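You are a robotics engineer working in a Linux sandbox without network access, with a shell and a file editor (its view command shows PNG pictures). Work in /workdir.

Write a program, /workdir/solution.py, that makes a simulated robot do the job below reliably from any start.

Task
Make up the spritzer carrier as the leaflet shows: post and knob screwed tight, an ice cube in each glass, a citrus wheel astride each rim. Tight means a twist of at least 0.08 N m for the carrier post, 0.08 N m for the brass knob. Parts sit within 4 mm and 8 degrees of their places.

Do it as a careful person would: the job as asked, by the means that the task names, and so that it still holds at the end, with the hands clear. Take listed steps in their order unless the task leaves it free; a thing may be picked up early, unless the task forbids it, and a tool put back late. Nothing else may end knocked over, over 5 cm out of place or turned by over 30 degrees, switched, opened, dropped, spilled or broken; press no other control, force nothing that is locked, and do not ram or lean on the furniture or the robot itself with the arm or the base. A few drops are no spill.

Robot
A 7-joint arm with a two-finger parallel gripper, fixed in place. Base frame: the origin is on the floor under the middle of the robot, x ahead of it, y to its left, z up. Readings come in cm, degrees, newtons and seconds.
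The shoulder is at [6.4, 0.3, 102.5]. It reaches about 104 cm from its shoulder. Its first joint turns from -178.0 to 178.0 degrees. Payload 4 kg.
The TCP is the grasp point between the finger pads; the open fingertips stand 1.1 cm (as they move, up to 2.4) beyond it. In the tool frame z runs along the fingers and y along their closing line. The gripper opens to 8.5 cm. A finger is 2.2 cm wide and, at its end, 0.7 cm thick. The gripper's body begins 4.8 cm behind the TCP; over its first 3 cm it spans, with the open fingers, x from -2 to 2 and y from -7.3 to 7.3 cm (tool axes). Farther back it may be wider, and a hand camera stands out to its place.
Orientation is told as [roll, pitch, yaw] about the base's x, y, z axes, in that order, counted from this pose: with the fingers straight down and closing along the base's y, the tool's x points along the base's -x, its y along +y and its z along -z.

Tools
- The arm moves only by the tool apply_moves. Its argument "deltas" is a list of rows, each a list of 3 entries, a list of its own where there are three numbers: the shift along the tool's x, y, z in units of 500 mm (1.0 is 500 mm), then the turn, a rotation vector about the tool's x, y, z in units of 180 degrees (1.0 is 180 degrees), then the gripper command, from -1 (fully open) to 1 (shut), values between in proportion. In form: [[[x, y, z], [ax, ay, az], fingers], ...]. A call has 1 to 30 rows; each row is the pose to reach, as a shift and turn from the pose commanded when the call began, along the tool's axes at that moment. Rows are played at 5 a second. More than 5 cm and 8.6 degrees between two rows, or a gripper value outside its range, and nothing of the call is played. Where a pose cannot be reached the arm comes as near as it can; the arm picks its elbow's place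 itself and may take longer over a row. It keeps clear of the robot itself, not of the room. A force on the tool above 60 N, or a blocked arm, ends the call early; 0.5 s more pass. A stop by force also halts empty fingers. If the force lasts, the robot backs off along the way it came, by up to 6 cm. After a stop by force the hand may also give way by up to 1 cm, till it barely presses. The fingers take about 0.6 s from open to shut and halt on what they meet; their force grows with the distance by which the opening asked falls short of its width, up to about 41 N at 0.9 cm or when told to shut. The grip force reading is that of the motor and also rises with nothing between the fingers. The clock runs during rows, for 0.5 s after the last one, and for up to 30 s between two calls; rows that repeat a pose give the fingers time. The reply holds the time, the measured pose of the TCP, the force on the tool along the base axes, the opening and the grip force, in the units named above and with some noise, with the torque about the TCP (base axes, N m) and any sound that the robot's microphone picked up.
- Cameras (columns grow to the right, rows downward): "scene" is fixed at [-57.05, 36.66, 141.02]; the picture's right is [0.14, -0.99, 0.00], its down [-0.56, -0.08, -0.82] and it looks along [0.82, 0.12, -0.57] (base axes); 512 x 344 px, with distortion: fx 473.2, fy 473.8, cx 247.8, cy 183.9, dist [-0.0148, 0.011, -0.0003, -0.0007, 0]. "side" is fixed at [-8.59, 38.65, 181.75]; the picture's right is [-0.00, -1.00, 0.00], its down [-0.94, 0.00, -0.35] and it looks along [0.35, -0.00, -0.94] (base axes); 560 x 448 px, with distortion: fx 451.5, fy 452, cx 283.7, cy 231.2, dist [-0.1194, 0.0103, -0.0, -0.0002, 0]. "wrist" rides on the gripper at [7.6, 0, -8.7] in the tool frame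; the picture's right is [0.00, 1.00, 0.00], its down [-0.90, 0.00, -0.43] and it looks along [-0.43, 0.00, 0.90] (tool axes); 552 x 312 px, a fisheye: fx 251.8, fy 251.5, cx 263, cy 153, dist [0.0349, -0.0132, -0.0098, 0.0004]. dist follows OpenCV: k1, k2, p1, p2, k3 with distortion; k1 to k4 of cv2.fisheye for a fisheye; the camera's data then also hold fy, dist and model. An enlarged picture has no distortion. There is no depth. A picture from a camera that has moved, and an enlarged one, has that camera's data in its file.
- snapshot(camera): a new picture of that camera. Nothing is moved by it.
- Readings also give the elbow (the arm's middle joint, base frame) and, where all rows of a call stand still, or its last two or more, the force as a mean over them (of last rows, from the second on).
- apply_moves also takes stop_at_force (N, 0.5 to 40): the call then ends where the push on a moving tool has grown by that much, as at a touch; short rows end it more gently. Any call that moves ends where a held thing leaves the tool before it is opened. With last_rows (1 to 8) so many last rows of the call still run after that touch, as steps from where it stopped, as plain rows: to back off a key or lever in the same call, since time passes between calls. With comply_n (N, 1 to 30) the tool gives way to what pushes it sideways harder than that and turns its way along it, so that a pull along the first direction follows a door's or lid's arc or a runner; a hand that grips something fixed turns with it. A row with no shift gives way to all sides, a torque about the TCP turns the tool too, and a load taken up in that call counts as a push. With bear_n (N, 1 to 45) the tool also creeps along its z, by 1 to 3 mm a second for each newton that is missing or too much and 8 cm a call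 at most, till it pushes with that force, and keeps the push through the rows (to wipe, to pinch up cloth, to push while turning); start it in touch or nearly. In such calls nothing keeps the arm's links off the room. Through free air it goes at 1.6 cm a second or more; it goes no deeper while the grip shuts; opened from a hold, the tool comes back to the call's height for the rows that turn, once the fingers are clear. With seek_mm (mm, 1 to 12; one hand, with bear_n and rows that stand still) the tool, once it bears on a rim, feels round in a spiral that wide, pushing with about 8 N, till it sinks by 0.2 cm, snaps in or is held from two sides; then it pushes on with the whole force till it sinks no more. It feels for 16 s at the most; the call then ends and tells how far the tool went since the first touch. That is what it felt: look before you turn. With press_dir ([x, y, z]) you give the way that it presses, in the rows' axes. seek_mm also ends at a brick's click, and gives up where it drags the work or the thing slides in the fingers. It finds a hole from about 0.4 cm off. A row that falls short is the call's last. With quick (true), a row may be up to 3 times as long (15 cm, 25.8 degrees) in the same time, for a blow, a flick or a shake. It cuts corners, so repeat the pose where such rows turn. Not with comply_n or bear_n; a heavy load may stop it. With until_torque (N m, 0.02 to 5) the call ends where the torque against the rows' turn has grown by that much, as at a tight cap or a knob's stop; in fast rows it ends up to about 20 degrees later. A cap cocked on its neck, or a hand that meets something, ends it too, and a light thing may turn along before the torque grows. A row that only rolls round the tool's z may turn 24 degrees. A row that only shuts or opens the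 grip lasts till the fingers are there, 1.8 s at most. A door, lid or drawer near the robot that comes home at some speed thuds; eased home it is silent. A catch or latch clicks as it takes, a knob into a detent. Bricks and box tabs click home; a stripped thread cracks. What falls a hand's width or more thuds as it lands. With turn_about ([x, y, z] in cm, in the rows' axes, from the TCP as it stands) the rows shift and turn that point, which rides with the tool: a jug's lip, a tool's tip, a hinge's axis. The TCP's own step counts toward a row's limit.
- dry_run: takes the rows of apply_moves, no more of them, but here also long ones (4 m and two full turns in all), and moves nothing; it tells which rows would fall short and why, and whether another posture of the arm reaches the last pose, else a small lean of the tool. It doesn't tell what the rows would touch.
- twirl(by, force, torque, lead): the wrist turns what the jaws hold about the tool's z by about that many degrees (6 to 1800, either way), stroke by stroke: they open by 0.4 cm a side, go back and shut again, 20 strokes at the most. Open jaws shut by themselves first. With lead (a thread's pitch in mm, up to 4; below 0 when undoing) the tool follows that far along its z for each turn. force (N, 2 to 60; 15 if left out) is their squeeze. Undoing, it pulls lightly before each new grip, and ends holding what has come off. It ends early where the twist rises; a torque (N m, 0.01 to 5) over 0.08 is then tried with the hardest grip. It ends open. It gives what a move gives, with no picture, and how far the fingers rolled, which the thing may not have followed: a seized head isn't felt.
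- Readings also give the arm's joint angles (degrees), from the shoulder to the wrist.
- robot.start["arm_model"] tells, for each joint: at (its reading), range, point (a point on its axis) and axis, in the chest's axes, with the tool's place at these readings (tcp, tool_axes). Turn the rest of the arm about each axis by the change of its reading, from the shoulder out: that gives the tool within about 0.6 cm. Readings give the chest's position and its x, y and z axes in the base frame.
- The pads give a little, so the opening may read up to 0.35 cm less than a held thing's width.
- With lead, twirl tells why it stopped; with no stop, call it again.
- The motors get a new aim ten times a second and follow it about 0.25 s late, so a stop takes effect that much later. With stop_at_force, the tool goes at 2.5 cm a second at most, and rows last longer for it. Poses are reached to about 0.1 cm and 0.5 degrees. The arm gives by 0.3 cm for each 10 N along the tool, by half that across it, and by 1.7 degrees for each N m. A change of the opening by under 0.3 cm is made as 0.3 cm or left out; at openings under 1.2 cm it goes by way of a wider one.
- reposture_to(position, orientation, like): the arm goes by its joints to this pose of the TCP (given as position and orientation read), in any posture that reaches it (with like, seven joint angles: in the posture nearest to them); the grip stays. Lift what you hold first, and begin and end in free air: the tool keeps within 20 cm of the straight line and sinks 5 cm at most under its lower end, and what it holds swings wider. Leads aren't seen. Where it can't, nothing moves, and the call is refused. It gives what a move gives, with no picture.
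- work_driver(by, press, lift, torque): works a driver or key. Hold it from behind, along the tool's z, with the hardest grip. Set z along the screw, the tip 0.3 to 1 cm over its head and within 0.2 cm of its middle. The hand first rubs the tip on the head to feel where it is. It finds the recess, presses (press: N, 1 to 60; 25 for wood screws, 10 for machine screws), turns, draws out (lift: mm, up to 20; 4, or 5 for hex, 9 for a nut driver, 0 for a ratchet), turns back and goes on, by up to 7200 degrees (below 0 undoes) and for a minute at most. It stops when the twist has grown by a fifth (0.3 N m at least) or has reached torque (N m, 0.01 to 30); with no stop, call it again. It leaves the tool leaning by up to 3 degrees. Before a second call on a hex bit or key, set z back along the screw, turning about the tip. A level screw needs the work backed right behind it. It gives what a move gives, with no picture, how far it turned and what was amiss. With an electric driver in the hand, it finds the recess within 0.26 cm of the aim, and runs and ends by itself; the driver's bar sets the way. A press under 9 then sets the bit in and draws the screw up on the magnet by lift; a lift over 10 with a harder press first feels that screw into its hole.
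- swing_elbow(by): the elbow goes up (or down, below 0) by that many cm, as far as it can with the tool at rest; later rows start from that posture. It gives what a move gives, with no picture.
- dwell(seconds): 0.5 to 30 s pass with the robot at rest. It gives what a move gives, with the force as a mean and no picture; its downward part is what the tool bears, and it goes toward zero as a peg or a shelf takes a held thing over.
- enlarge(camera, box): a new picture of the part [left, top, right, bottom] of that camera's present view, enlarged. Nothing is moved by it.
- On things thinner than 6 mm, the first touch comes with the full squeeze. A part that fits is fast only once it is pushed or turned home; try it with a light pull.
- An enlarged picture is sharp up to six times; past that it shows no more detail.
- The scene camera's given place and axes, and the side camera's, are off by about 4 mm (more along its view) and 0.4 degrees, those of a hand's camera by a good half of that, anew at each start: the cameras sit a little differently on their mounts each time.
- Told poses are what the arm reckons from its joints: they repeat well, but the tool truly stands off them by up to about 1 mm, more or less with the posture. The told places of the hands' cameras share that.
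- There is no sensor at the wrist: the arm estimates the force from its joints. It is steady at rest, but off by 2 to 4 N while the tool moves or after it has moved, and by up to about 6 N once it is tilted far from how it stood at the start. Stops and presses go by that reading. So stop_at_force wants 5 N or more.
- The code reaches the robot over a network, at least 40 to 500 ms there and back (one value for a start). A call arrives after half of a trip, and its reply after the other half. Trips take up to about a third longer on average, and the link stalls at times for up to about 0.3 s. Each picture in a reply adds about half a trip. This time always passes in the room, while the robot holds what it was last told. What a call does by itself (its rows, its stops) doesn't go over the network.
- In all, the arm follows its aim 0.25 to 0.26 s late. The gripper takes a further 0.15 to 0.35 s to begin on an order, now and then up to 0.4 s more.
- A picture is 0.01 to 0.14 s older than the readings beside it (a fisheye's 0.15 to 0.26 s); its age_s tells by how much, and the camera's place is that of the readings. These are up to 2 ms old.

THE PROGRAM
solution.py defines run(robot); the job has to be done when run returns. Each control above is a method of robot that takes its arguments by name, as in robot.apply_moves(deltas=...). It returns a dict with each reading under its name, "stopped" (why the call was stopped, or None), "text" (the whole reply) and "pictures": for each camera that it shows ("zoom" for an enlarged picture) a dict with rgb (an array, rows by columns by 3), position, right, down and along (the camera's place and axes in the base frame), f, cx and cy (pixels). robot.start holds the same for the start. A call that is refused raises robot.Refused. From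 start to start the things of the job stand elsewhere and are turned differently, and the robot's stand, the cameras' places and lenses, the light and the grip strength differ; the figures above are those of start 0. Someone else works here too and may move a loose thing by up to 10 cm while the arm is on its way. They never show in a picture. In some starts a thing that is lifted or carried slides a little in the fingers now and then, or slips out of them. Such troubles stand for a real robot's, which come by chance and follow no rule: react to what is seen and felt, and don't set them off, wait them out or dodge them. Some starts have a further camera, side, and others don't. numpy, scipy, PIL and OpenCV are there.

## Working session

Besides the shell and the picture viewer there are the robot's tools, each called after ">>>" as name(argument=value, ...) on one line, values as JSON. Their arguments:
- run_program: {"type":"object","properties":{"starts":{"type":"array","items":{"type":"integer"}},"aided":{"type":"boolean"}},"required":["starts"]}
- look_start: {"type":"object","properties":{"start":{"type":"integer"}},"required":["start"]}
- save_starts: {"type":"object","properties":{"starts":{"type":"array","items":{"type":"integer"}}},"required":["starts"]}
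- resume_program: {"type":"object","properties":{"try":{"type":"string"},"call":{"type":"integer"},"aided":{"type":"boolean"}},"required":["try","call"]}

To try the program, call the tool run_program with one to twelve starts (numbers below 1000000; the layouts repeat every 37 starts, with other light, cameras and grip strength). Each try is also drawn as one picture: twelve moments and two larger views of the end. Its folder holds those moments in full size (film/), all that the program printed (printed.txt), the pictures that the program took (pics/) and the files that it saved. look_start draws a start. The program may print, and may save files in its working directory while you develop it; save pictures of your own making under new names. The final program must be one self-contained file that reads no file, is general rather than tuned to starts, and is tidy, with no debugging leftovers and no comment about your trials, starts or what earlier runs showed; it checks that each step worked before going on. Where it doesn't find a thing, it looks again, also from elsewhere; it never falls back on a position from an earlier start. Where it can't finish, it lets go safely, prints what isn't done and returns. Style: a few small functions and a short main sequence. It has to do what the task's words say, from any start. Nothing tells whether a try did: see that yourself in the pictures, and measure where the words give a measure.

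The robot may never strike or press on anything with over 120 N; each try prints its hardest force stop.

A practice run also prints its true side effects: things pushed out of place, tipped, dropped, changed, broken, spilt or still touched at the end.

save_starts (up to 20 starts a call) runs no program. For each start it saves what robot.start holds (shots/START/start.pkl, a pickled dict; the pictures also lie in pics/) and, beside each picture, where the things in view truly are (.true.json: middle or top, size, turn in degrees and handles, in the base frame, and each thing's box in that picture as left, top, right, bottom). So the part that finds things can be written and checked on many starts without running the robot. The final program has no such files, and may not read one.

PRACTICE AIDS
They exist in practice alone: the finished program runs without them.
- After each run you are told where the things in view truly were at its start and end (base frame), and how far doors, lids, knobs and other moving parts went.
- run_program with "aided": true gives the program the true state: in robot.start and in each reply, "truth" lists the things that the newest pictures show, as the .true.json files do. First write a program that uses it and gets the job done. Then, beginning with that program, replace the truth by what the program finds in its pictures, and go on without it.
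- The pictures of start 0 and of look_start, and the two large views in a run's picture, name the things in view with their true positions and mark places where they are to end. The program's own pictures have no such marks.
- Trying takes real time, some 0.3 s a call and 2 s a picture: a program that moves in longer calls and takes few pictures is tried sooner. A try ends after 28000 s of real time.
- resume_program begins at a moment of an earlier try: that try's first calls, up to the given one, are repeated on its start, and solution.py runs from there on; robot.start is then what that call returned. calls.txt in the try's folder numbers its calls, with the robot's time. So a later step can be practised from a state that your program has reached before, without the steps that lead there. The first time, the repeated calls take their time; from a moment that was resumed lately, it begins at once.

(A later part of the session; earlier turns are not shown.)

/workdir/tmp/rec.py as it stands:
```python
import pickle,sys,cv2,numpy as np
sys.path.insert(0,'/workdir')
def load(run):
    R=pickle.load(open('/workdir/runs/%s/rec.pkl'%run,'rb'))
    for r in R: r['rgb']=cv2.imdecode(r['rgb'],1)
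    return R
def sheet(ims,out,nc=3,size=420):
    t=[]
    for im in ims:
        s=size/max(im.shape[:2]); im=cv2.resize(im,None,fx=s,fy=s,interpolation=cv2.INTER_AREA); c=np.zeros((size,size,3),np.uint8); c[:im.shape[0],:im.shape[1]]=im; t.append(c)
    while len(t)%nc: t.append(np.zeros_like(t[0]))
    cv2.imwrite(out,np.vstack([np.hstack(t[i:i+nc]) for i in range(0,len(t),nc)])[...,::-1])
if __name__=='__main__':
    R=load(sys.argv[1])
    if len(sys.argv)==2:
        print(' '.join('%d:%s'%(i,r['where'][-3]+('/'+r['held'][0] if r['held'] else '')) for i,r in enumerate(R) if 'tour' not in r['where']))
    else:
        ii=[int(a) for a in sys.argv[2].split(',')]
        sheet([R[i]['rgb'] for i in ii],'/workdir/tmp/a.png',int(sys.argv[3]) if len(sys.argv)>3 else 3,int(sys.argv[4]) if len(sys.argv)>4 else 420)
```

View /workdir/tmp/a.png

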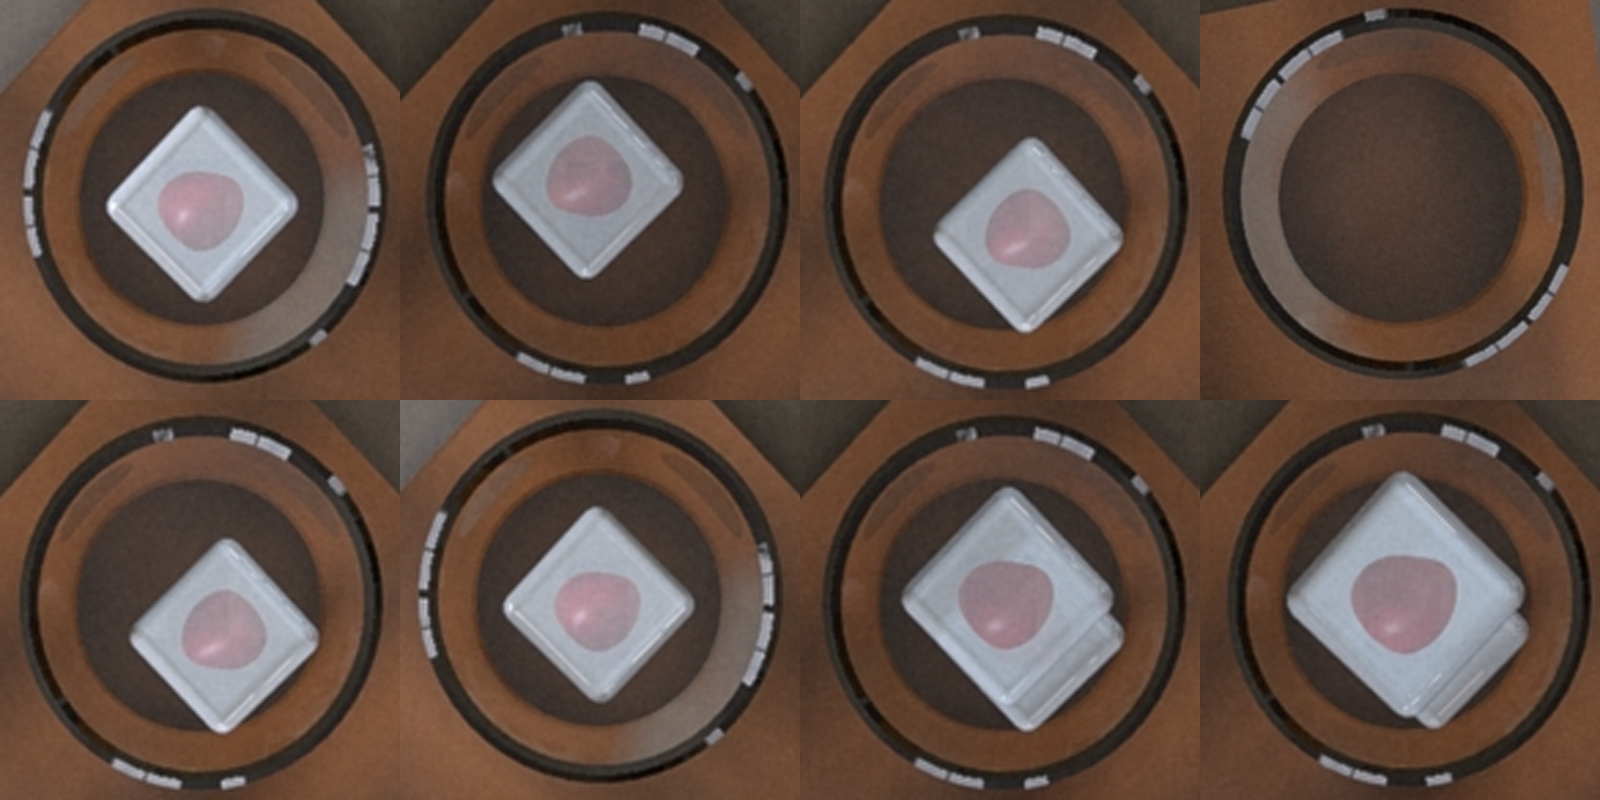

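```bash
cd /workdir; ls; cat src/f_scene.py
```

```text
build.sh
final.py
pics
runs
shots
solution.py
src
start0
tmp


# ---------------------------------------------------------------- what is where

class Thing:
    def __init__(self, kind, pose, look=None):
        self.kind, self.pose, self.look, self.flavour = kind, pose, look, None

    @property
    def parts(self):
        return [apply(self.pose, part) for part in SHAPES[self.kind]]

    @property
    def points(self):
        return np.vstack(self.parts)

    @property
    def middle(self):
        return self.points.mean(axis=0)

    @property
    def surround(self):
        """Points round the thing that a picture of it should take in."""
        return np.vstack([self.points, self.middle + rings((np.ptp(self.points[:, :2], axis=0).max() / 2 + 2.5, 0))])

    def is_still_there(self, views, within):
        """Fit the pose to new views; tells whether the thing is seen, and within that distance of where it was."""
        before = self.middle
        pivot = shift(*before) @ turn("z", bearing((self.pose @ inv(self.look.rest))[:, 0]))
        self.pose, share = fit(self.look.outlines, views, self.pose, self.look.play, max(self.look.blur, 0.6), pivot)
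        return share > FAIR and norm(self.middle - before) < within


class Place:
    """Where the leaflet puts a thing, in the carrier's frame, and from over which pocket it is seen.
    It is filled once the thing is there, and done once that is tight or sits true."""

    def __init__(self, kind, offset, pocket=0, flavour=None):
        self.kind, self.offset, self.pocket, self.flavour = kind, offset, pocket, flavour
        self.name = f"{flavour or ''} {kind}".strip()
        self.filled, self.done, self.seen, self.corrections = False, False, None, 0


def leaflet_places():
    """Limes go on one diagonal and lemons on the other, each pointing to its corner of the carrier."""
    places = [Place("post", shift(z=DECK)), Place("knob", shift(z=DECK + POST_HEIGHT))]
    for k, pocket in enumerate(POCKETS):
        glass = shift(*pocket, POCKET_FLOOR)
        astride = turn("z", bearing(pocket)) @ shift(RIM_RADIUS, 0, GLASS_HEIGHT - WHEEL_SLOT)
        places += [Place("glass", glass, k), Place("cube", glass @ shift(z=GLASS_FLOOR), k),
                   Place("wheel", glass @ astride, k, ("lime", "lemon")[k % 2])]
    return places


STUDS = {"post": rings((0.36, DECK), (0.36, DECK + CARRIER_STUD)),
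         "knob": rings((0.36, DECK + POST_HEIGHT), (0.36, DECK + POST_HEIGHT + POST_STUD))}
SUPPORTS = {"cube": "dish", "wheel": "rack"}
SURVEY = [(0, 37, 4), (-30, 40, 2), (-30, 62, 20), (-8, 62, 20), (14, 62, 20), (36, 62, 20), (30, 40, 2)]
WIDER_SURVEY = [(48, 52, 10), (24, 66, 25), (3, 52, 10), (-20, 66, 25), (-45, 52, 10), (-14, 34, 0), (14, 34, 0)]
SURVEY_HEIGHT = TABLE + 36
TRUE_ENOUGH = 0.3


class Scene:
    """Finds the things with the hand's camera and keeps track of them."""

    def __init__(self, arm):
        self.arm, self.cast, self.mount, self.first_sights = arm, None, None, {}
        self.carrier, self.leaflet, self.area, self.loose, self.supports = None, None, None, [], []
        self.places, self.begun = leaflet_places(), set()
        overview = arm.robot.start["pictures"]["scene"]
        position, along = np.array(overview["position"]), np.array(overview["along"])
        self.azimuth = bearing(position + along * (TABLE - position[2]) / along[2] - arm.shoulder)

    def ahead(self, distance, aside=0.0, height=TABLE):
        return np.r_[self.arm.shoulder[:2], height] + distance * heading(self.azimuth + aside)

    def target(self, place):
        return self.carrier.pose @ place.offset

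    def seat(self, place):
        """The place of the glass that goes with this cube or wheel."""
        return next(other for other in self.places if (other.kind, other.pocket) == ("glass", place.pocket))

    def undone(self):
        return [place for place in self.places if not place.done]

    def placed(self):
        return [Thing(place.kind, self.target(place)) for place in self.places if place.filled]

    def space(self, ignore=lambda thing: False):
        things = [self.carrier, self.leaflet] + self.supports + self.loose + self.placed()
        return Space(self.arm, [thing for thing in things if not ignore(thing)])

    def view(self, picture, screens=()):
        mount = np.eye(4) if self.mount is None else self.mount
        return View(picture, self.cast, mount, picture["fingers"] + list(screens))

    def look(self, points=None, screens=()):
        return self.view(self.arm.picture(points), screens)

    def tour(self, stations, points=None):
        """Pictures from above the table, each station as (turn aside, distance, lean)."""
        arm, pictures = self.arm, []
        for aside, distance, lean in stations:
            pose = shift(*self.ahead(distance, aside, SURVEY_HEIGHT)) @ hand(self.azimuth + aside, lean)
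            if not pictures:
                if self.carrier:
                    with suppress(Trouble):
                        arm.travel(pose, self.space())
                with suppress(arm.robot.Refused):
                    arm.reposture(pose)
            arm.follow(arm.between(arm.aim, pose))
            pictures.append(arm.picture(points))
        return pictures

    def survey(self):
        """Look over the whole table, and again from elsewhere if something is missing."""
        pictures, ready = [], False
        for stations in (SURVEY, WIDER_SURVEY):
            for station, picture in zip(stations, self.tour(stations)):
                pictures.append(dict(picture, earlier=self.first_sights.setdefault(station, picture["rgb"])))
            self.cast = colour_cast(pictures) if self.cast is None else self.cast
            ready = ready or self.find_carrier(pictures)
            if ready and self.find_parts(pictures):
                return
        if not ready:
            raise Trouble("the carrier or its leaflet was not found")

    def find_carrier(self, pictures):
        if self.mount is not None:
            self.track_carrier(pictures, radius=25)
            self.inspect([place for place in self.places if place.kind in self.begun])
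            return True
        views = [self.view(picture) for picture in pictures]
        facing = LOOKS["leaflet"]._replace(yaws=self.azimuth - 90 + np.arange(-32, 33, 2))
        found = (search(LOOKS["carrier"], views, self.ahead(52), 45, 3)[:1]
                 + search(facing, views, self.ahead(72), 28, 8)[:1])
        poses = [pose for pose, share in found if share > LIKELY]
        if len(poses) == 2:
            self.carrier, self.leaflet = map(Thing, ("carrier", "leaflet"), poses)
            self.calibrate(views)
        return self.mount is not None

    def track_carrier(self, pictures, screens=(), radius=3, slack=0.0):
        """Follow the carrier if it has shifted or turned by more than the slack, keeping its pockets' identity."""
        look, before = LOOKS["carrier"], self.carrier.pose

        def refit(pose):
            pose = closest_spin("carrier", pose, before)
            hidden = [apply(pose @ inv(before), part) for thing in self.placed() for part in thing.parts]
            return fit(look.outlines, [self.view(p, [*screens, *hidden]) for p in pictures], pose, FLAT, 0.8)

        found = [refit(before)]
        if found[0][1] < 0.7:
            rough = look._replace(outlines=look.outlines[:1], signs=look.signs[:1])
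            views = [self.view(picture, screens) for picture in pictures]
            found += [refit(pose) for pose, _ in search(rough, views, before[:, 3], radius, 2)]
        pose, share = best_first(found)[0]
        if share < FAIR:
            raise Trouble("the carrier is no longer where it was")
        if not near(before, pose, slack, 4 * slack):
            self.carrier.pose = pose

    def picture_over(self, pocket):
        """A picture of the carrier with the camera straight above one of its pockets."""
        arm, spot = self.arm, apply(self.carrier.pose, np.r_[POCKETS[pocket], 33])
        ahead = bearing(spot - arm.shoulder)
        side = ahead + np.clip(wrap(bearing(spot - self.carrier.middle) - ahead), -135, 135)
        arm.gap = OPEN
        arm.travel(arm.lifted(shift(*spot) @ hand(side, 12) @ shift(*-arm.camera[:3, 3]), 0), self.space())
        return arm.picture(self.carrier.points)

    def pictures_over(self, pockets):
        ahead = bearing(self.carrier.middle - self.arm.shoulder) - bearing(self.carrier.pose[:, 0])
        return {k: self.picture_over(k) for k in sorted(pockets, key=lambda k: wrap(bearing(POCKETS[k]) - ahead))}

    def inspect(self, places):
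        """See from above which of these places hold their things."""
        pictures = self.pictures_over({place.pocket for place in places})
        if pictures:
            self.track_carrier(pictures.values())
        for place in places:
            self.judge(place, self.view(pictures[place.pocket]))

    def judge(self, place, view):
        """Note whether the place is filled, and whether the thing sits well within 4 mm and 8 degrees of it."""
        target, outlines = self.target(place), OUTLINES[place.kind]
        if place.kind == "post":
            outlines = [Outline(SHAPES["post"][-1:], "yellow", 0.6)]
        spread, starts = {"glass": ((0.3, 0.3, 0.1, 0, 0, 0), [np.eye(4)]),
                          "cube": ((0.5, 0.5, 0, 0, 0, 15), [turn("z", yaw) for yaw in (0, 30, -30)]),
                          "wheel": ((0.3, 0.3, 0.1, 0, 0, 5), [np.eye(4)])
                          }.get(place.kind, ((0.05, 0.05, 0.5, 0, 0, 0), [shift(z=0.4)]))
        pose, share = best_first(fit(outlines, [view], target @ start, spread, 0.7) for start in starts)[0]
        place.seen = closest_spin(place.kind, pose, target)
        if place.kind in STUDS:
            place.filled = place.done or share > LIKELY
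        else:
            leeway = min(TRUE_ENOUGH + 0.005 * place.corrections, 0.34)
            place.filled = share > SURE
            place.done = place.filled and (place.done or near(place.seen, target, leeway, 5.5))

    def calibrate(self, views):
        """Look at the carrier from four sides, to fit both its pose and the camera's true mount."""
        close = [self.view(picture) for picture in self.pictures_over(range(4)).values()]
        self.carrier.pose, _ = fit(OUTLINES["carrier"], close + views, self.carrier.pose, FLAT + (0.25,) * 6, 0.8)
        self.mount = close[0].mount
        grid = apply(self.carrier.pose, level_grid((0, 0), 9, DECK, 0.2))
        along_y, along_x = np.gradient(ndimage.gaussian_filter(seen_from_above(close, "light", grid)[0], 2))
        if np.median(abs(along_x)) > np.median(abs(along_y)):
            self.carrier.pose = self.carrier.pose @ turn("z", 90)

    def missing(self, kind):
        return (sum(place.kind == kind and not place.filled for place in self.places)
                - sum(thing.kind == kind for thing in self.loose))

    def find_parts(self, pictures):
        """Find the things that are still to be placed; tells whether all of them were seen."""
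        views, kinds = [self.view(picture) for picture in pictures], ("post", "cube", "wheel", "knob", "glass")
        self.loose = [thing for thing in self.loose if thing.is_still_there(views, 0.4)
                      and all(norm(thing.middle - other.middle) > 1.5 for other in self.placed())]
        if not self.begun:
            for kind in kinds:
                for thing, share in self.candidates(kind, [LOOKS[kind]], views):
                    if self.missing(kind) > 0 and share > FAIR and self.is_free(thing):
                        self.adopt(thing, views)
            self.area = np.vstack([self.carrier.points, self.leaflet.points[:4], *(t.middle for t in self.loose)])
        for kind in kinds:
            if self.missing(kind) > 0:
                self.find_strays(kind, pictures)
        return all(self.missing(kind) <= 0 for kind in kinds)

    def candidates(self, kind, looks, views, centre=None, radius=56):
        """What looks like a thing of this kind near the centre, or else anywhere between robot and leaflet."""
        aside = bearing(self.leaflet.pose[:3, 3] - self.arm.shoulder) - self.azimuth
        centre, count = (self.ahead(54, aside), 20) if centre is None else (centre, 2)
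        return best_first((Thing(kind, pose, look), share) for look in looks
                          for pose, share in search(look, views, centre, radius, count))

    def is_free(self, thing):
        """Whether no known thing takes up this one's room; the carrier's deck may bear it."""
        on_deck = thing.points[:, 2].min() > TABLE + DECK - 0.6
        over_deck = abs(apply(inv(self.carrier.pose), thing.middle)[:2]).max() < 9.8
        others = Space(self.arm, [self.leaflet] + self.loose + self.placed()).points
        return on_deck == over_deck and norm((others - thing.middle)[:, :2], axis=1).min() > 1.2

    def adopt(self, thing, views):
        """Note a thing that was found, and the rack or dish under it."""
        if thing.kind in SUPPORTS and thing.look is LOOKS[thing.kind]:
            self.supports.append(Thing(SUPPORTS[thing.kind], thing.pose))
        elif thing.kind == "wheel":
            thing.pose = find_slot(views, thing.pose)
        elif thing.kind == "glass" and thing.pose[2, 2] < 0.5:
            thing.pose = find_foot(views, thing.pose)
        if thing.kind == "wheel":
            flesh = apply(thing.pose, [[(-1.0, 0, 1.0), (0, 0, 1.5), (1.0, 0, 1.0)]])
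            thing.flavour = "lime" if seen_from_above(views, "red", flesh)[0].mean() < -0.12 else "lemon"
        self.loose.append(thing)

    def find_strays(self, kind, pictures):
        """Seek things that were moved or have fallen, and make sure of each in close pictures from all sides."""
        looks = [LOOKS[kind]] * (kind in SUPPORTS) + ON_TABLE[kind]
        on_deck = [look._replace(rest=raised(look.rest, DECK), height=look.height + DECK) for look in ON_TABLE[kind]]
        known = [self.leaflet] + self.supports + self.loose + self.placed()
        screens = [part for thing in known if thing.kind != SUPPORTS.get(kind) for part in thing.parts]
        found = (self.candidates(kind, looks, [self.view(p, screens + self.carrier.parts) for p in pictures])
                 + self.candidates(kind, on_deck, [self.view(p, screens) for p in pictures], self.carrier.middle, 12))
        found = (thing for thing, share in best_first(found)
                 if share > 0.2 and outside(self.area, thing.middle) < 15 and self.is_free(thing))
        for rough in islice(found, 4):
            views = [self.view(picture, screens) for picture in self.tour(SURVEY, rough.surround)]
            for thing, share in self.candidates(kind, looks + on_deck, views, rough.middle, 2.5)[:1]:
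                if share > SURE and self.is_free(thing):
                    self.adopt(thing, views)
            if self.missing(kind) <= 0:
                return

    def sight(self, thing):
        """Measure a loose thing anew from where the hand is."""
        if not thing.is_still_there([self.look(thing.surround)], 0.8):
            raise Trouble(f"the {thing.kind} is no longer where it was")


def closest_spin(kind, pose, like):
    """The pose, turned about the thing's axis without making a difference, that is closest to another."""
    spin = bearing((inv(pose) @ like)[:, 0])
    return pose @ turn("z", spin if SYMMETRY[kind] < 90 else round(spin / SYMMETRY[kind]) * SYMMETRY[kind])
```

```bash
cd /workdir; cat src/c_vision.py; cat tmp/t2.py; cat tmp/off.py
```

```text
# ---------------------------------------------------------------- vision
# A thing is known by outlines: parts whose picture stands out in a colour channel by some contrast.

Outline = namedtuple("Outline", "parts channel contrast")
# A look is a thing in one resting pose. It is sought by its signs in a plan at some height and at
# these yaws; then its outlines are fitted with some play.
Look = namedtuple("Look", "outlines signs rest height blur yaws play")
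FLAT, ROUND = (1, 1, 0, 0, 0, 10), (1, 1, 0, 0, 0, 0)
# Shares of an outline that has to meet edges in the pictures.
LIKELY, FAIR, SURE = 0.3, 0.45, 0.55
OUTLINES = {
    "carrier": [Outline(SHAPES["carrier"], "warm", 0.5),
                Outline([rings((2.98, DECK), at=at) for at in POCKETS], "dark", 0.25)],
    "post": [Outline(SHAPES["post"], "warm", 0.5)],
    "knob": [Outline(SHAPES["knob"], "yellow", 0.9)],
    "glass": [Outline([rings((2.9, GLASS_HEIGHT))], "dark", 0.3), Outline([rings((2.62, GLASS_HEIGHT))], "light", 0.3)],
    "cube": [Outline(SHAPES["cube"], "cool", 0.1)],
    "wheel": [Outline(SHAPES["wheel"], "yellow", 0.8)],
    "leaflet": [Outline(SHAPES["leaflet"][:1], "light", 0.4)],
}
RIM = rings((2.62, GLASS_HEIGHT), (2.9, GLASS_HEIGHT)).reshape(2, -1, 3)
SIGNS = {
    **OUTLINES,
    "post": OUTLINES["post"] + [Outline([rings((1.5, 0), (1.5, 1.5))], "yellow", 0.7)],
    "glass": [Outline([RIM[:, [k - 1, k]].reshape(-1, 3) for k in range(RIM.shape[1])], "dark", 0.8)],
    "cube": OUTLINES["cube"] + [Outline([rings((0.8, 1.4))], "berry", 0.15)],
    "leaflet": [Outline([box((-21, 21), (0, 3), (0,))], "light", 0.4)],
}


def look_of(kind, rest, height, blur, yaws=(0,), play=FLAT):
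    return Look(OUTLINES[kind], SIGNS[kind], rest, height, blur, yaws, play)


def lying_glass(tilt, yaws):
    """A glass on its side, or with one end up on something, shows only faint edges."""
    rest = shift(z=2.9 * np.sin(np.radians(tilt)) + 4.25 * np.cos(np.radians(tilt))) @ turn("y", tilt)
    return Look([Outline(SHAPES["glass"], "dark", 0.1)], [Outline(SHAPES["glass"], "edges", 0.01)],
                rest @ shift(z=-4.25), rest[2, 3], 1.0, yaws, (1, 1, 0.3, 0, 5, 10))


# Things as they are laid out.
LOOKS = {
    "carrier": look_of("carrier", shift(), DECK, 1.5, range(0, 90, 6)),
    "post": look_of("post", shift(-6.75, 0, 1.5) @ turn("y", 91), 1.5, 0.8, range(0, 360, 8), (1, 1, 0.1, 0, 1.5, 10)),
    "knob": look_of("knob", shift(), 2.2, 0.8, play=ROUND),
    "glass": look_of("glass", shift(), GLASS_HEIGHT, 0.35, play=ROUND),
    "cube": look_of("cube", shift(z=0.5), 1.9, 0.7, range(0, 90, 15)),
    "wheel": look_of("wheel", shift(z=2.95), 3.6, 0.8, range(0, 180, 15)),
    "leaflet": look_of("leaflet", shift(), 0.0, 1.5),
}
# Things on the bare table, as they are set down there and as they may lie after a fall.
ON_TABLE = {
    "post": [LOOKS["post"]],
    "knob": [LOOKS["knob"],
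             look_of("knob", shift(-1.5, 0, 1.09) @ turn("y", 66), 1.9, 0.8, range(0, 360, 15), (1, 1, 0.1, 0, 3, 20))],
    "glass": [LOOKS["glass"], lying_glass(90, range(0, 180, 10)), lying_glass(68, range(0, 360, 10))],
    "cube": [look_of("cube", shift(), 1.4, 0.7, range(0, 90, 15))],
    "wheel": [look_of("wheel", shift(z=2.38), 3.0, 0.8, range(0, 180, 15)),
              look_of("wheel", shift(z=0.4) @ turn("x", 90), 0.8, 0.8, play=ROUND)],
}


def colour_cast(pictures):
    """The camera's tint, as log ratios of red to green and green to blue, taken from the grey table."""
    logs = np.log(np.concatenate([p["rgb"][:2 * len(p["rgb"]) // 3].reshape(-1, 3) for p in pictures]) + 4.0)
    return np.median(logs[:, :2] - logs[:, 1:], axis=0)


def camera_pose(picture):
    return np.vstack([np.c_[picture["right"], picture["down"], picture["along"], picture["position"]], [0, 0, 0, 1]])


def edges(rgb):
    light = np.log(cv2.GaussianBlur(rgb.astype(np.float32), (0, 0), 0.8) + 4).mean(axis=2)
    return np.minimum(abs(light - cv2.GaussianBlur(light, (0, 0), 2.5)), 0.05)


class View:
    """An enlarged picture from the hand's camera. The mount corrects the camera's told place, screens hide
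    parts of the view, and edges that an earlier picture from the same place shows too are left out."""

    def __init__(self, picture, cast, mount, screens):
        self.told, self.mount = camera_pose(picture), mount
        self.f, self.centre = picture["f"], np.array([picture["cx"], picture["cy"]])
        logs = np.log(cv2.GaussianBlur(picture["rgb"].astype(np.float32), (0, 0), 0.8) + 4)
        red, yellow = logs[..., 0] - logs[..., 1] - float(cast[0]), logs[..., 1] - logs[..., 2] - float(cast[1])
        light = logs.mean(axis=2)
        self.channels = {"light": light, "dark": -light, "red": red, "yellow": np.clip(yellow, 0, 1),
                         "warm": np.clip(red + np.minimum(yellow, 0.4), -0.1, 0.7),
                         "cool": np.clip(-yellow - np.minimum(red, 0), -0.1, 0.25),
                         "berry": np.clip(red - yellow, -0.05, 0.3), "edges": edges(picture["rgb"])}
        if "earlier" in picture:
            old = cv2.dilate(cv2.GaussianBlur(edges(picture["earlier"]), (0, 0), 1), np.ones((3, 3)))
            self.channels["edges"] = np.maximum(self.channels["edges"] - old, 0)
        self.clear = np.pad(np.ones(np.array(light.shape) - 2, np.float32), 1)
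        for part in screens:
            corners = np.clip(self.project(part), -5e3, 5e3).astype(np.int32)
            cv2.fillConvexPoly(self.clear, cv2.convexHull(corners), 0)
        self.clear = cv2.erode(self.clear, np.ones((11, 11)))

    def project(self, points):
        seen = apply(inv(self.told @ self.mount), points)
        return self.centre + self.f * seen[..., :2] / np.maximum(seen[..., 2:], 0.5)

    def read(self, channel, pixels):
        image = self.clear if channel == "clear" else self.channels[channel]
        return cv2.remap(image, pixels.astype(np.float32), None, cv2.INTER_LINEAR, borderMode=cv2.BORDER_REPLICATE)

    def silhouette(self, parts, pose):
        """Points of the parts that make their visible outline, and its outward normals in the picture."""
        hulls = []
        for part in parts:
            pixels = self.project(apply(pose, part)).astype(np.float32)
            order = cv2.convexHull(pixels, returnPoints=False).ravel()
            hulls.append((part[order], pixels[order]))
        points, normals = [], []
        for own, (corners, pixels) in enumerate(hulls):
            sides = np.roll(pixels, -1, axis=0) - pixels
            lengths = norm(sides, axis=1) + 1e-6
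            marks = np.r_[0, np.cumsum(lengths)]
            along = np.linspace(0, marks[-1], int(np.clip(marks[-1] / 5, 8, 120)), endpoint=False)
            i = np.searchsorted(marks, along, side="right") - 1
            share = ((along - marks[i]) / lengths[i])[:, None]
            point = corners[i] * (1 - share) + np.roll(corners, -1, axis=0)[i] * share
            pixel = self.project(apply(pose, point))
            keep = self.read("clear", pixel[None])[0] > 0.5
            for other, (_, hull) in enumerate(hulls):
                if other != own:
                    keep &= [cv2.pointPolygonTest(hull, tuple(p), True) < -1.5 for p in pixel]
            points.append(point[keep])
            normals.append((sides[i, ::-1] * [1, -1] / lengths[i, None])[keep])
        return np.vstack(points), np.vstack(normals)

    def trace(self, outline, pose, reach):
        """The picture's edges within reach of an outline, or None where too little of it is in view."""
        points, normals = self.silhouette(outline.parts, pose)
        if len(points) < 6:
            return None
        scale = self.f / max(apply(inv(self.told) @ pose, points)[:, 2].mean(), 1.0)
        width = int(np.clip(reach * scale, 2, 80))
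        offsets = np.arange(-width - 3, width + 3.1, 0.5)
        pixels = self.project(apply(pose, points))
        across = pixels[:, None] + offsets[:, None] * normals[:, None]
        profile = sum(self.read(outline.channel, across + k * (normals[:, ::-1] * [1, -1])[:, None])
                      for k in (-1.5, 0, 1.5)) / 3
        slope = -8 * ndimage.gaussian_filter1d(profile, 2.0, axis=1, order=1)[:, 5:-5] / outline.contrast
        before, peak, after = slope[:, :-2], slope[:, 1:-1], slope[:, 2:]
        merit = (peak >= before) * (peak > after) * peak * (1 - 0.3 * (offsets[6:-6] / width) ** 2)
        best = np.arange(len(merit)), merit.argmax(axis=1)
        place = offsets[6 + best[1]] + 0.25 * ((before - after) / np.minimum(before - 2 * peak + after, -1e-6))[best]
        is_edge = merit[best] > 0.25
        return Trace(self, points, normals, pixels + (place * is_edge)[:, None] * normals, is_edge, scale)


class Trace(namedtuple("Trace", "view points normals pixels is_edge scale")):
    def misses(self, pose):
        """How far the outline at this pose lies from the edges, in units of what they can tell."""
        apart = ((self.view.project(apply(pose, self.points)) - self.pixels) * self.normals).sum(axis=1)
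        return np.where(self.is_edge, apart / (0.7 + 0.03 * self.scale), 100.0)


def settle(misses, start, spread, slack):
    """Robust least squares; spread tells how far each unknown is expected to stray from zero."""
    x, stiffness = start.copy(), 1 / np.maximum(spread, 1e-6) ** 2
    for _ in range(4):
        r = misses(x)
        slopes = np.stack([(misses(x + 1e-3 * e) - r) / 1e-3 if s else 0 * r
                           for e, s in zip(np.eye(len(x)), spread)], axis=1)
        weights = 0.2 / (1 + (r / slack) ** 2) ** 2
        x -= np.linalg.solve(slopes.T * weights @ slopes + np.diag(stiffness), slopes.T @ (weights * r) + stiffness * x)
    return x


def fit(outlines, views, pose, spread, reach, pivot=None):
    """Move the pose about the pivot till the outlines lie on the pictures' edges. Twelve spreads instead
    of six fit the camera's mount too. Returns the pose and the share of the outline that met an edge."""
    pivot = pose if pivot is None else pivot
    spread, mount = np.array(spread, float), views[0].mount

    def placed(x):
        if len(x) > 6:
            for view in views:
                view.mount = mount @ nudge(x[6:])
        return pivot @ nudge(x[:6]) @ inv(pivot) @ pose

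    def misses(x):
        where = placed(x)
        return np.concatenate([trace.misses(where) for trace in traces])

    x = np.zeros(len(spread))
    for stride in np.geomspace(reach, 0.12, 4):
        traces = [t for view in views for o in outlines if (t := view.trace(o, placed(x), stride))]
        if not traces:
            return pose, 0.0
        x = settle(misses, x, spread, 1 + 10 * stride)
    hits = abs(misses(x)) < 2
    return placed(x), hits.sum() / (len(hits) + 5)


def best_first(found):
    """Finds, each with the share of its outline that was seen, in the order of that share."""
    return sorted(found, key=lambda find: -find[1])


def seen_from_above(views, channel, grid):
    """The views' mean picture on a level grid of points, and where any of them shows it."""
    total, count = 0.0, 0.0
    for view in views:
        pixels = view.project(grid)
        clear = view.read("clear", pixels)
        total, count = total + clear * view.read(channel, pixels), count + clear
    seen = count > 0.5
    nearest = ndimage.distance_transform_edt(~seen, return_distances=False, return_indices=True)
    return (total / np.maximum(count, 0.5))[tuple(nearest)], seen


def stencil(outline, pose, blur, step):
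    """A filter that gives 1 where the outline's plan stands out by its contrast."""
    plans = [apply(pose, part)[:, :2] for part in outline.parts]
    grid = level_grid((0, 0), max(abs(plan).max() for plan in plans) + 3 * blur, 1.0, step)
    image = np.clip(0.5 - np.min([outside(plan, grid) for plan in plans], axis=0) / step, 0, 1).astype(np.float32)
    edge = image - cv2.GaussianBlur(image, (0, 0), blur / step)
    return edge / (edge * image).sum() / outline.contrast


def level_grid(centre, radius, height, step):
    steps = step * np.arange(-int(radius / step), int(radius / step) + 1)
    x, y = np.meshgrid(centre[0] + steps, centre[1] + steps)
    return np.dstack([x, y, np.full_like(x, height)])


def search(look, views, centre, radius, count):
    """Up to count fitted poses of a thing within a radius, as (pose, share of its outline seen), best first."""
    step = min(look.blur / 2, 0.5)
    size = max(norm(apply(look.rest, part)[:, :2], axis=1).max() for o in look.outlines for part in o.parts)
    grid = level_grid(centre, radius + size, TABLE + look.height, step)
    plans = [seen_from_above(views, outline.channel, grid) for outline in look.signs]
    scores = np.array([np.min([cv2.filter2D(plan, -1, stencil(o, turn("z", yaw) @ look.rest, look.blur, step))
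                               for o, (plan, _) in zip(look.signs, plans)], axis=0) for yaw in look.yaws])
    score = scores.max(axis=0) * plans[0][1] * (norm(grid[..., :2] - centre[:2], axis=2) <= radius)
    found = []
    while len(found) < count and score.max() > 0.15:
        cell = np.unravel_index(score.argmax(), score.shape)
        frame = shift(*grid[cell][:2], TABLE) @ turn("z", look.yaws[scores[:, cell[0], cell[1]].argmax()])
        found.append(fit(look.outlines, views, frame @ look.rest, look.play, look.blur, frame))
        score[norm(grid - grid[cell], axis=2) < max(2.5, size / 2)] = 0
    return best_first(found)


def find_slot(views, pose):
    """The wheel's pose, rolled till its slot lies on the dullest spoke of the face in view."""
    angles, total = np.arange(0, 360, 2), 0.0
    spokes = np.array([apply(turn("y", angle), [(0, 0, -r) for r in (0.8, 1.1, 1.4, 1.7)]) for angle in angles])
    for view in views:
        camera = apply(inv(pose), view.told[:3, 3])
        pixels = view.project(apply(pose, spokes + [0, 0.39 * np.sign(camera[1]), 0]))
        weight = view.read("clear", pixels).min() * (camera[1] / norm(camera)) ** 2
        total = total + weight * (view.read("light", pixels) + view.read("yellow", pixels)).mean(axis=1)
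    return pose @ turn("y", angles[ndimage.gaussian_filter1d(total, 4, mode="wrap").argmin()])


def find_foot(views, pose):
    """The lying glass's pose, end for end if the thick foot, which bends the light more, is at its other end."""
    poses = pose, pose @ shift(z=GLASS_HEIGHT) @ turn("y", 180)
    band = np.array([box((0,), np.linspace(-2.4, 2.4, 25), np.linspace(0.4, 1.4, 11))])
    return max(poses, key=lambda pose: seen_from_above(views, "edges", apply(pose, band))[0].mean())
exec(open('/workdir/tmp/off.py').read())
def crop(r,k):
    v=mk(r); c=apply(r['carrier'],np.r_[POCKETS[k],3.5]); p=v.project(c).astype(int); h=int(v.f/norm(c-v.told[:3,3])*4.2)
    return cv2.resize(r['rgb'][max(p[1]-h,0):p[1]+h,max(p[0]-h,0):p[0]+h],(400,400),interpolation=cv2.INTER_CUBIC)
def pocket(r): return int(np.argmin(norm(POCKETS-apply(inv(r['carrier']),np.array(r['position']))[:2],axis=1)))
if __name__=='__main__':
    ims=[]
    for a in sys.argv[1:]:
        run,ii=a.split(':'); R=rec.load(run)
        for i in ii.split(','): r=R[int(i)]; ims.append(crop(r,pocket(r)))
    rec.sheet(ims,'/workdir/tmp/a.png',4,400)
import sys; sys.path.insert(0,'/workdir/tmp')
import rec
exec(open('/workdir/final.py').read())
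np.set_printoptions(precision=2,suppress=True,linewidth=200,sign=' ')
def mk(r,screens=()):
    r=dict(r,fingers=[apply(r['tool'],p) for p in finger_shape(r['gap'])])
    return View(r,r['cast'] if r['cast'] is not None else colour_cast([r]),r['mount'] if r['mount'] is not None else np.eye(4),r['fingers']+list(screens))
def true(r,kind,xyz):
    ts=[t for t in r['truth'] or [] if kind in t['name'].split()[-1]]
    return min(ts,key=lambda t:norm(np.array(t['centre'])-xyz)) if ts else None
def draw(r,v,outs,pose,col=(0,255,0),im=None):
    im=r['rgb'].copy() if im is None else im
    for o in outs:
        p,_=v.silhouette(o.parts,pose)
        if len(p):
            for u in v.project(apply(pose,p)): cv2.circle(im,(int(round(u[0]*4)),int(round(u[1]*4))),5,col,-1,cv2.LINE_AA,2)
    return im
def fmt(p): return '(%.2f %.2f %.2f|%.1f t%.1f)'%(*p[:3,3],bearing(p[:,0]) if abs(p[2,2])>.7 else bearing(p[:,2]),angle_between(p[:3,2],UP))
```

```bash
cd /workdir; cat src/g_job.py
```

```text
# ---------------------------------------------------------------- the job

# A full squeeze would dent the ice, and inside a glass the fingers have little room to open.
ICE_GRIP, ICE_RELEASE = 2.38, 3.0
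# How far above its place a thing first meets it, how low it is brought, and below what height it is seated.
Entry = namedtuple("Entry", "meets lowest seated")
ENTRY = {"post": Entry(CARRIER_STUD, 0.1, 0.72), "knob": Entry(POST_STUD, 0.5, 1.3),
         "glass": Entry(DECK - POCKET_FLOOR, -0.2, 0.6), "cube": Entry(GLASS_HEIGHT - GLASS_FLOOR, 5.25, 6.1),
         "wheel": Entry(3.1, 0.05, 0.6)}
PATIENCE = 6


class Job:
    def __init__(self, robot):
        self.arm = Arm(robot)
        self.scene = Scene(self.arm)
        self.held, self.grasp, self.in_hand = None, None, None
        self.ice_tilt = 12.0

    # -- choosing

    def goal(self, place):
        """The pose in which the thing is let go."""
        return raised(self.scene.target(place), ENTRY["cube"].lowest * (place.kind == "cube"))

    def space_for(self, thing, place):
        """The obstacles to a thing's move: all but the thing, what it rests on and the glass that takes it."""
        support = thing.look is LOOKS[thing.kind] and SUPPORTS.get(thing.kind)
        goal = self.goal(place)[:2, 3]
        return self.scene.space(lambda other: other is thing or other.kind == support or (
            thing.kind in SUPPORTS and other.kind == "glass" and norm(other.pose[:2, 3] - goal) < 4))

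    def plan(self, thing, source, place):
        return plan_move(self.space_for(thing, place), thing.kind, source, self.goal(place), self.scene.area)

    def choose(self, place):
        """The loose thing that is easiest to bring to the place, and the plan for it."""
        things = [thing for thing in self.scene.loose if (thing.kind, thing.flavour) == (place.kind, place.flavour)]
        if not things:
            raise Trouble(f"no {place.name} was found")
        best = None, NO_PLAN
        for thing in sorted(things, key=lambda thing: abs(norm(thing.middle - self.arm.shoulder) - 55)):
            best = min(best, (thing, self.plan(thing, thing.pose, place)), key=lambda item: item[1].cost)
            if best[1].cost < 0.5:
                break
        return best if best[0] else self.make_room(things[0], place)

    def make_room(self, wanted, place):
        """A plan that shifts a thing which is hard to get at, or else one of its neighbours."""
        def suits(spot):
            if thing is wanted:
                return self.plan(wanted, spot, place).grasp
            return norm(spot[:3, 3] - wanted.middle) > 20

        for thing in sorted(self.scene.loose, key=lambda thing: norm(thing.middle - wanted.middle)):
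            if norm(thing.middle - wanted.middle) < 18 and any(thing.look is look for look in ON_TABLE[thing.kind]):
                space = self.scene.space(lambda other: other is thing)
                plan = plan_shift(space, thing.kind, thing.pose, self.scene.area, thing.look.rest, suits)
                if plan.grasp:
                    return thing, plan
        raise Trouble(f"the {place.name} is out of reach")

    # -- taking

    def close_on(self, thing, plan):
        arm, grasp = self.arm, plan.grasp
        thing.pose, arm.gap = plan.source, OPEN
        arm.travel(thing.pose @ grasp.tool @ shift(z=-STAND_OFF), self.scene.space())
        self.scene.sight(thing)
        arm.gap = grasp.loose
        arm.move(thing.pose @ grasp.tool @ shift(z=-STAND_OFF + 1.5))
        if arm.feel(thing.pose @ grasp.tool) > 0.4:
            raise Trouble(f"something is in the way of the {thing.kind}")
        self.held, self.grasp, self.in_hand = thing, grasp, inv(arm.at) @ thing.pose
        self.in_hand[1, 3] = 0
        try:
            arm.pinch(ICE_GRIP if thing.kind == "cube" else 0)
            self.check_grip()
        except Trouble:
            self.let_go()
            raise
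        self.scene.loose = [other for other in self.scene.loose if other is not thing]
        arm.load = apply(self.in_hand, SKINS[thing.kind])

    def take(self, thing, plan):
        if not plan.grasp:
            raise Trouble(f"the {thing.kind} is out of reach")
        self.close_on(thing, plan)
        self.arm.follow([self.arm.lifted(self.arm.aim, h) for h in np.arange(0.5, 5, 0.75)])
        self.check_grip()

    def holding(self):
        return self.held and self.arm.reply["finger_gap"] > 0.4 and self.arm.reply["grasp_force"] > 1.0

    def check_grip(self):
        if not (self.holding() and -0.45 < self.arm.reply["finger_gap"] - self.grasp.width < 0.3):
            raise Trouble(f"the {self.held.kind} is not in the fingers")

    def measure_held(self, view):
        """See how the thing lies in the fingers now, as it may have slid down or tilted."""
        arm, kind = self.arm, self.held.kind
        pinch = apply(arm.at, [0, 0, finger_tip(self.grasp.width) - self.grasp.bite])
        pivot = shift(*pinch) @ turn("z", bearing(arm.at[:, 1]) - 90)
        spread = {"post": (0.12, 0.03, 0.5, 0.2, 1, 0.2), "glass": (0.1, 0.03, 0.5, 0.2, 1.5, 0.2)
                  }.get(kind, (0.06, 0.03, 0.4, 0.2, 0.5, 0.2))
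        pose, share = None, 0.0
        for sunk in (0, 0.6, 1.2, 1.8):
            found = fit(OUTLINES[kind], [view], raised(arm.at @ self.in_hand, -sunk), spread, 0.6, pivot)
            if found[1] > share + 0.1:
                pose, share = found
        if share < LIKELY:
            raise Trouble(f"the {kind} has slid in the fingers")
        self.in_hand = inv(arm.at) @ pose
        arm.load = apply(self.in_hand, SKINS[kind])

    # -- putting down

    def tool_for(self, pose):
        return pose @ inv(self.in_hand)

    def held_parts(self):
        return [apply(self.arm.at @ self.in_hand, part) for part in SHAPES[self.held.kind]]

    def let_go(self, gap=None):
        self.arm.grip(gap or self.grasp.loose)
        self.held, self.arm.load = None, None

    def withdraw(self):
        self.arm.play([self.arm.lifted(self.arm.aim, h) for h in (0.5, 1.5, 3, 5, 7, 9, 9)])

    def set_aside(self, pose):
        """Put the held thing down, by feel alone if its lie in the fingers cannot be seen."""
        arm, thing = self.arm, self.held
        arm.travel(arm.lifted(self.tool_for(pose), 4), self.scene.space())
        with suppress(Trouble):
            self.measure_held(self.look_at_held())
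        arm.feel(self.tool_for(raised(pose, -0.15)), 0.3)
        self.let_go()
        thing.pose = pose
        self.scene.loose.append(thing)
        self.withdraw()

    def look_at_held(self):
        return self.scene.look(np.vstack(self.held_parts()))

    def line_up(self, place, spin):
        """Bring the held thing just over its place, by what the camera sees of both."""
        arm, scene, kind = self.arm, self.scene, place.kind

        def over(height):
            return self.tool_for(raised(scene.target(place) @ spin, ENTRY[kind].meets + height))

        arm.travel(over(3.5), scene.space())
        self.check_grip()
        scene.track_carrier([arm.picture(scene.carrier.points)], self.held_parts(), slack=0.5)
        if kind in STUDS:
            view = scene.look(np.vstack(self.held_parts() + [apply(scene.carrier.pose, STUDS[kind])]))
            self.measure_held(view)
            stud = Outline([STUDS[kind]], "yellow", 0.6)
            pose, share = fit([stud], [view], scene.carrier.pose, (0.1, 0.1, 0, 0, 0, 0), 0.3)
            if share > LIKELY:
                scene.carrier.pose = pose
        else:
            self.measure_held(self.look_at_held())
        arm.move(over(0.6), 1.0)

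    def lower(self, place, spin):
        """Lower the held thing till it rests, feeling for the way in if need be; tells whether it is seated."""
        target, entry = self.scene.target(place) @ spin, ENTRY[place.kind]

        def seated():
            return (self.arm.at @ self.in_hand)[2, 3] - target[2, 3] < entry.seated

        self.arm.feel(self.tool_for(raised(target, entry.lowest)), 0.2)
        if place.kind in ("post", "glass") and not seated():
            self.arm.seek()
        return seated()

    def put(self, place, spin):
        """Put the held thing into its place; the knob is turned a little, till its thread has taken."""
        arm, kind = self.arm, place.kind
        if kind == "knob":
            spin = inv(self.scene.target(place)) @ self.wound_up(self.scene.target(place))
        for _ in range(3):
            self.line_up(place, spin)
            if self.lower(place, spin):
                break
        else:
            raise Trouble(f"the {kind} does not go into its place")
        if kind == "knob":
            arm.play([arm.aim @ turn("z", angle) for angle in (90, 180)], bear_n=5)
        self.let_go({"post": FROM_ABOVE["post"].loose, "cube": ICE_RELEASE}.get(kind))
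        place.filled = True
        self.withdraw()

    # -- screwing

    def wound_up(self, pose):
        """The pose turned so that the wrist, holding the thing from above, has room for a long stroke."""
        return shift(*pose[:3, 3]) @ turn("z", bearing(pose[:3, 3] - self.arm.shoulder) + 80)

    def screw(self, place):
        arm, grasp = self.arm, FROM_ABOVE[place.kind]
        tool = self.wound_up(raised(self.scene.target(place), ENTRY[place.kind].meets / 3)) @ grasp.tool
        arm.gap = grasp.loose
        arm.travel(raised(tool, 6), self.scene.space())
        if arm.feel(tool) > 0.4:
            raise Trouble(f"the {place.kind} does not stand on its stud")
        for _ in range(6):
            place.done = arm.twirl()
            if place.done:
                return self.withdraw()
            arm.follow(arm.between(arm.aim, self.wound_up(arm.at) @ hand(0)))
            arm.raise_elbow()
        raise Trouble(f"the {place.kind} does not get tight")

    # -- correcting

    def handle_glass(self, place, motions):
        """Grip this cube's glass so that the first possible of the motions can follow; returns that motion."""
        glass = Thing("glass", self.scene.target(self.scene.seat(place)), LOOKS["glass"])
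        space = self.scene.space(lambda other: norm(other.pose[:2, 3] - glass.pose[:2, 3]) < 4)
        for motion in motions:
            if (plan := plan_handling(space, glass.pose, motion)).grasp:
                self.close_on(glass, plan)
                return motion
        raise Trouble("the glass is out of reach")

    def turn_ice(self, place):
        """Turn the glass in its pocket, as far as there is room, till the cube is square with the carrier."""
        target = self.scene.target(place)

        def turning(angle, tool):
            return [target @ turn("z", share * angle) @ inv(target) @ tool for share in (0.5, 1)]

        twist = -difference(target, place.seen)[5]
        motion = self.handle_glass(place, [partial(turning, twist / parts) for parts in (1, 2, 3)])
        self.arm.follow(motion(self.arm.aim))
        self.let_go()
        self.withdraw()

    def shake_ice(self, place):
        """Lift the glass, tilt it almost till the cube slides, and jerk that to the middle, a little at a time."""
        scene, seat = self.scene, self.scene.seat(place)
        slide = (scene.target(place) - place.seen)[:3, 3]

        def shaking(direction, tool):
            lifts = [self.arm.lifted(tool, height) for height in (0.5, 1.5, 3, 4, 4.25, 4.25, 4.25)]
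            hinge = shift(*lifts[-1][:3, 3]) @ turn("z", direction)
            steps = [(share, 0) for share in (0.35, 0.65, 0.85, 0.95, 1, 1)]
            steps += [(1, 1.0), (1, 0), (1, 0)] * int(np.clip(round(norm(slide) / 0.13), 2, 6))
            steps += [(share, 0) for share in (0.8, 0.4, 0)]
            return lifts + [hinge @ shift(jerk) @ turn("y", share * self.ice_tilt) @ inv(hinge) @ lifts[-1]
                            for share, jerk in steps]

        motion = self.handle_glass(place, [partial(shaking, bearing(slide) + aside) for aside in (0, 30, -30)])
        spin = inv(scene.target(seat)) @ self.held.pose
        self.arm.follow(motion(self.arm.aim))
        self.put(seat, turn("z", bearing(spin[:, 0])))
        self.check(place)
        left = (scene.target(place) - place.seen)[:3, 3] @ slide / (slide @ slide)
        self.ice_tilt += 0.4 * np.clip(left, -1, 1)

    def reseat(self, place):
        thing, place.filled = Thing(place.kind, place.seen, LOOKS[place.kind]), False
        thing.flavour = place.flavour
        self.carry(thing, self.plan(thing, thing.pose, place), place)

    def correct(self, place):
        """Put right a thing that does not sit true; ice may bounce as it lands in its glass."""
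        place.corrections += 1
        off = difference(self.scene.target(place), place.seen)
        if place.kind != "cube":
            self.reseat(place)
        elif norm(off[:3]) < TRUE_ENOUGH:
            self.turn_ice(place)
        else:
            self.shake_ice(place)

    # -- one step

    def carry(self, thing, plan, place):
        """Take the thing to its place, or to the spot on the way there that the plan names."""
        goal = self.goal(place)
        self.take(thing, plan)
        spin = inv(goal) @ plan.target
        if norm(spin[:3, 3]) < 0.01:
            self.put(place, spin)
        else:
            self.set_aside(plan.target)
            thing.look = min(ON_TABLE[thing.kind], key=lambda look: abs(look.rest[2, 2] - thing.pose[2, 2]))

    def bring(self, place):
        for _ in range(6):
            self.carry(*self.choose(place), place)
            if place.filled:
                return
        raise Trouble(f"the {place.name} could not be brought within reach")

    def check(self, place):
        self.scene.inspect([place])
        if not place.filled:
            raise Trouble(f"the {place.name} is not in its place")

    def fill(self, place):
        self.scene.begun.add(place.kind)
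        for _ in range(8):
            if not place.filled:
                self.bring(place)
            elif place.kind in STUDS:
                self.screw(place)
            else:
                self.correct(place)
            self.check(place)
            if place.done:
                return
        raise Trouble(f"the {place.name} does not sit true")

    def next_place(self):
        """The leaflet's order; within a step the far side of the carrier comes first."""
        def rank(place):
            return list(ENTRY).index(place.kind), -norm(self.scene.target(place)[:3, 3] - self.arm.shoulder)

        return min(self.scene.undone(), key=rank)

    def recover(self):
        """Get clear after a trouble. What is still held goes back to where it came from, or else straight down."""
        arm, troubles = self.arm, (Trouble, self.arm.robot.Refused)
        with suppress(*troubles):
            self.withdraw()
        with suppress(*troubles):
            if self.holding():
                self.set_aside(self.held.pose)
        with suppress(*troubles):
            if self.holding():
                arm.feel(raised(arm.aim, TABLE - lowest(arm.aim, arm.gap, arm.load)))
                self.let_go()
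                self.withdraw()
        with suppress(*troubles):
            self.held, arm.load = None, None
            arm.grip(OPEN)

    def stand_clear(self):
        with suppress(Trouble, self.arm.robot.Refused):
            self.arm.play(self.arm.column(self.arm.aim, max(SURVEY_HEIGHT - self.arm.aim[2, 3], 0)))


def run(robot):
    job, setbacks = Job(robot), Counter()
    scene = job.scene
    while scene.undone() and setbacks[len(scene.undone())] < PATIENCE:
        try:
            scene.survey()
            while scene.undone():
                job.fill(job.next_place())
            scene.inspect(scene.places)
        except (Trouble, robot.Refused) as trouble:
            print(f"Looking again: {trouble}.")
            job.recover()
        setbacks[len(scene.undone())] += 1
    job.stand_clear()
    undone = ", ".join(place.name for place in scene.undone())
    print(f"Not done: {undone}." if undone else "The carrier is made up.")
```

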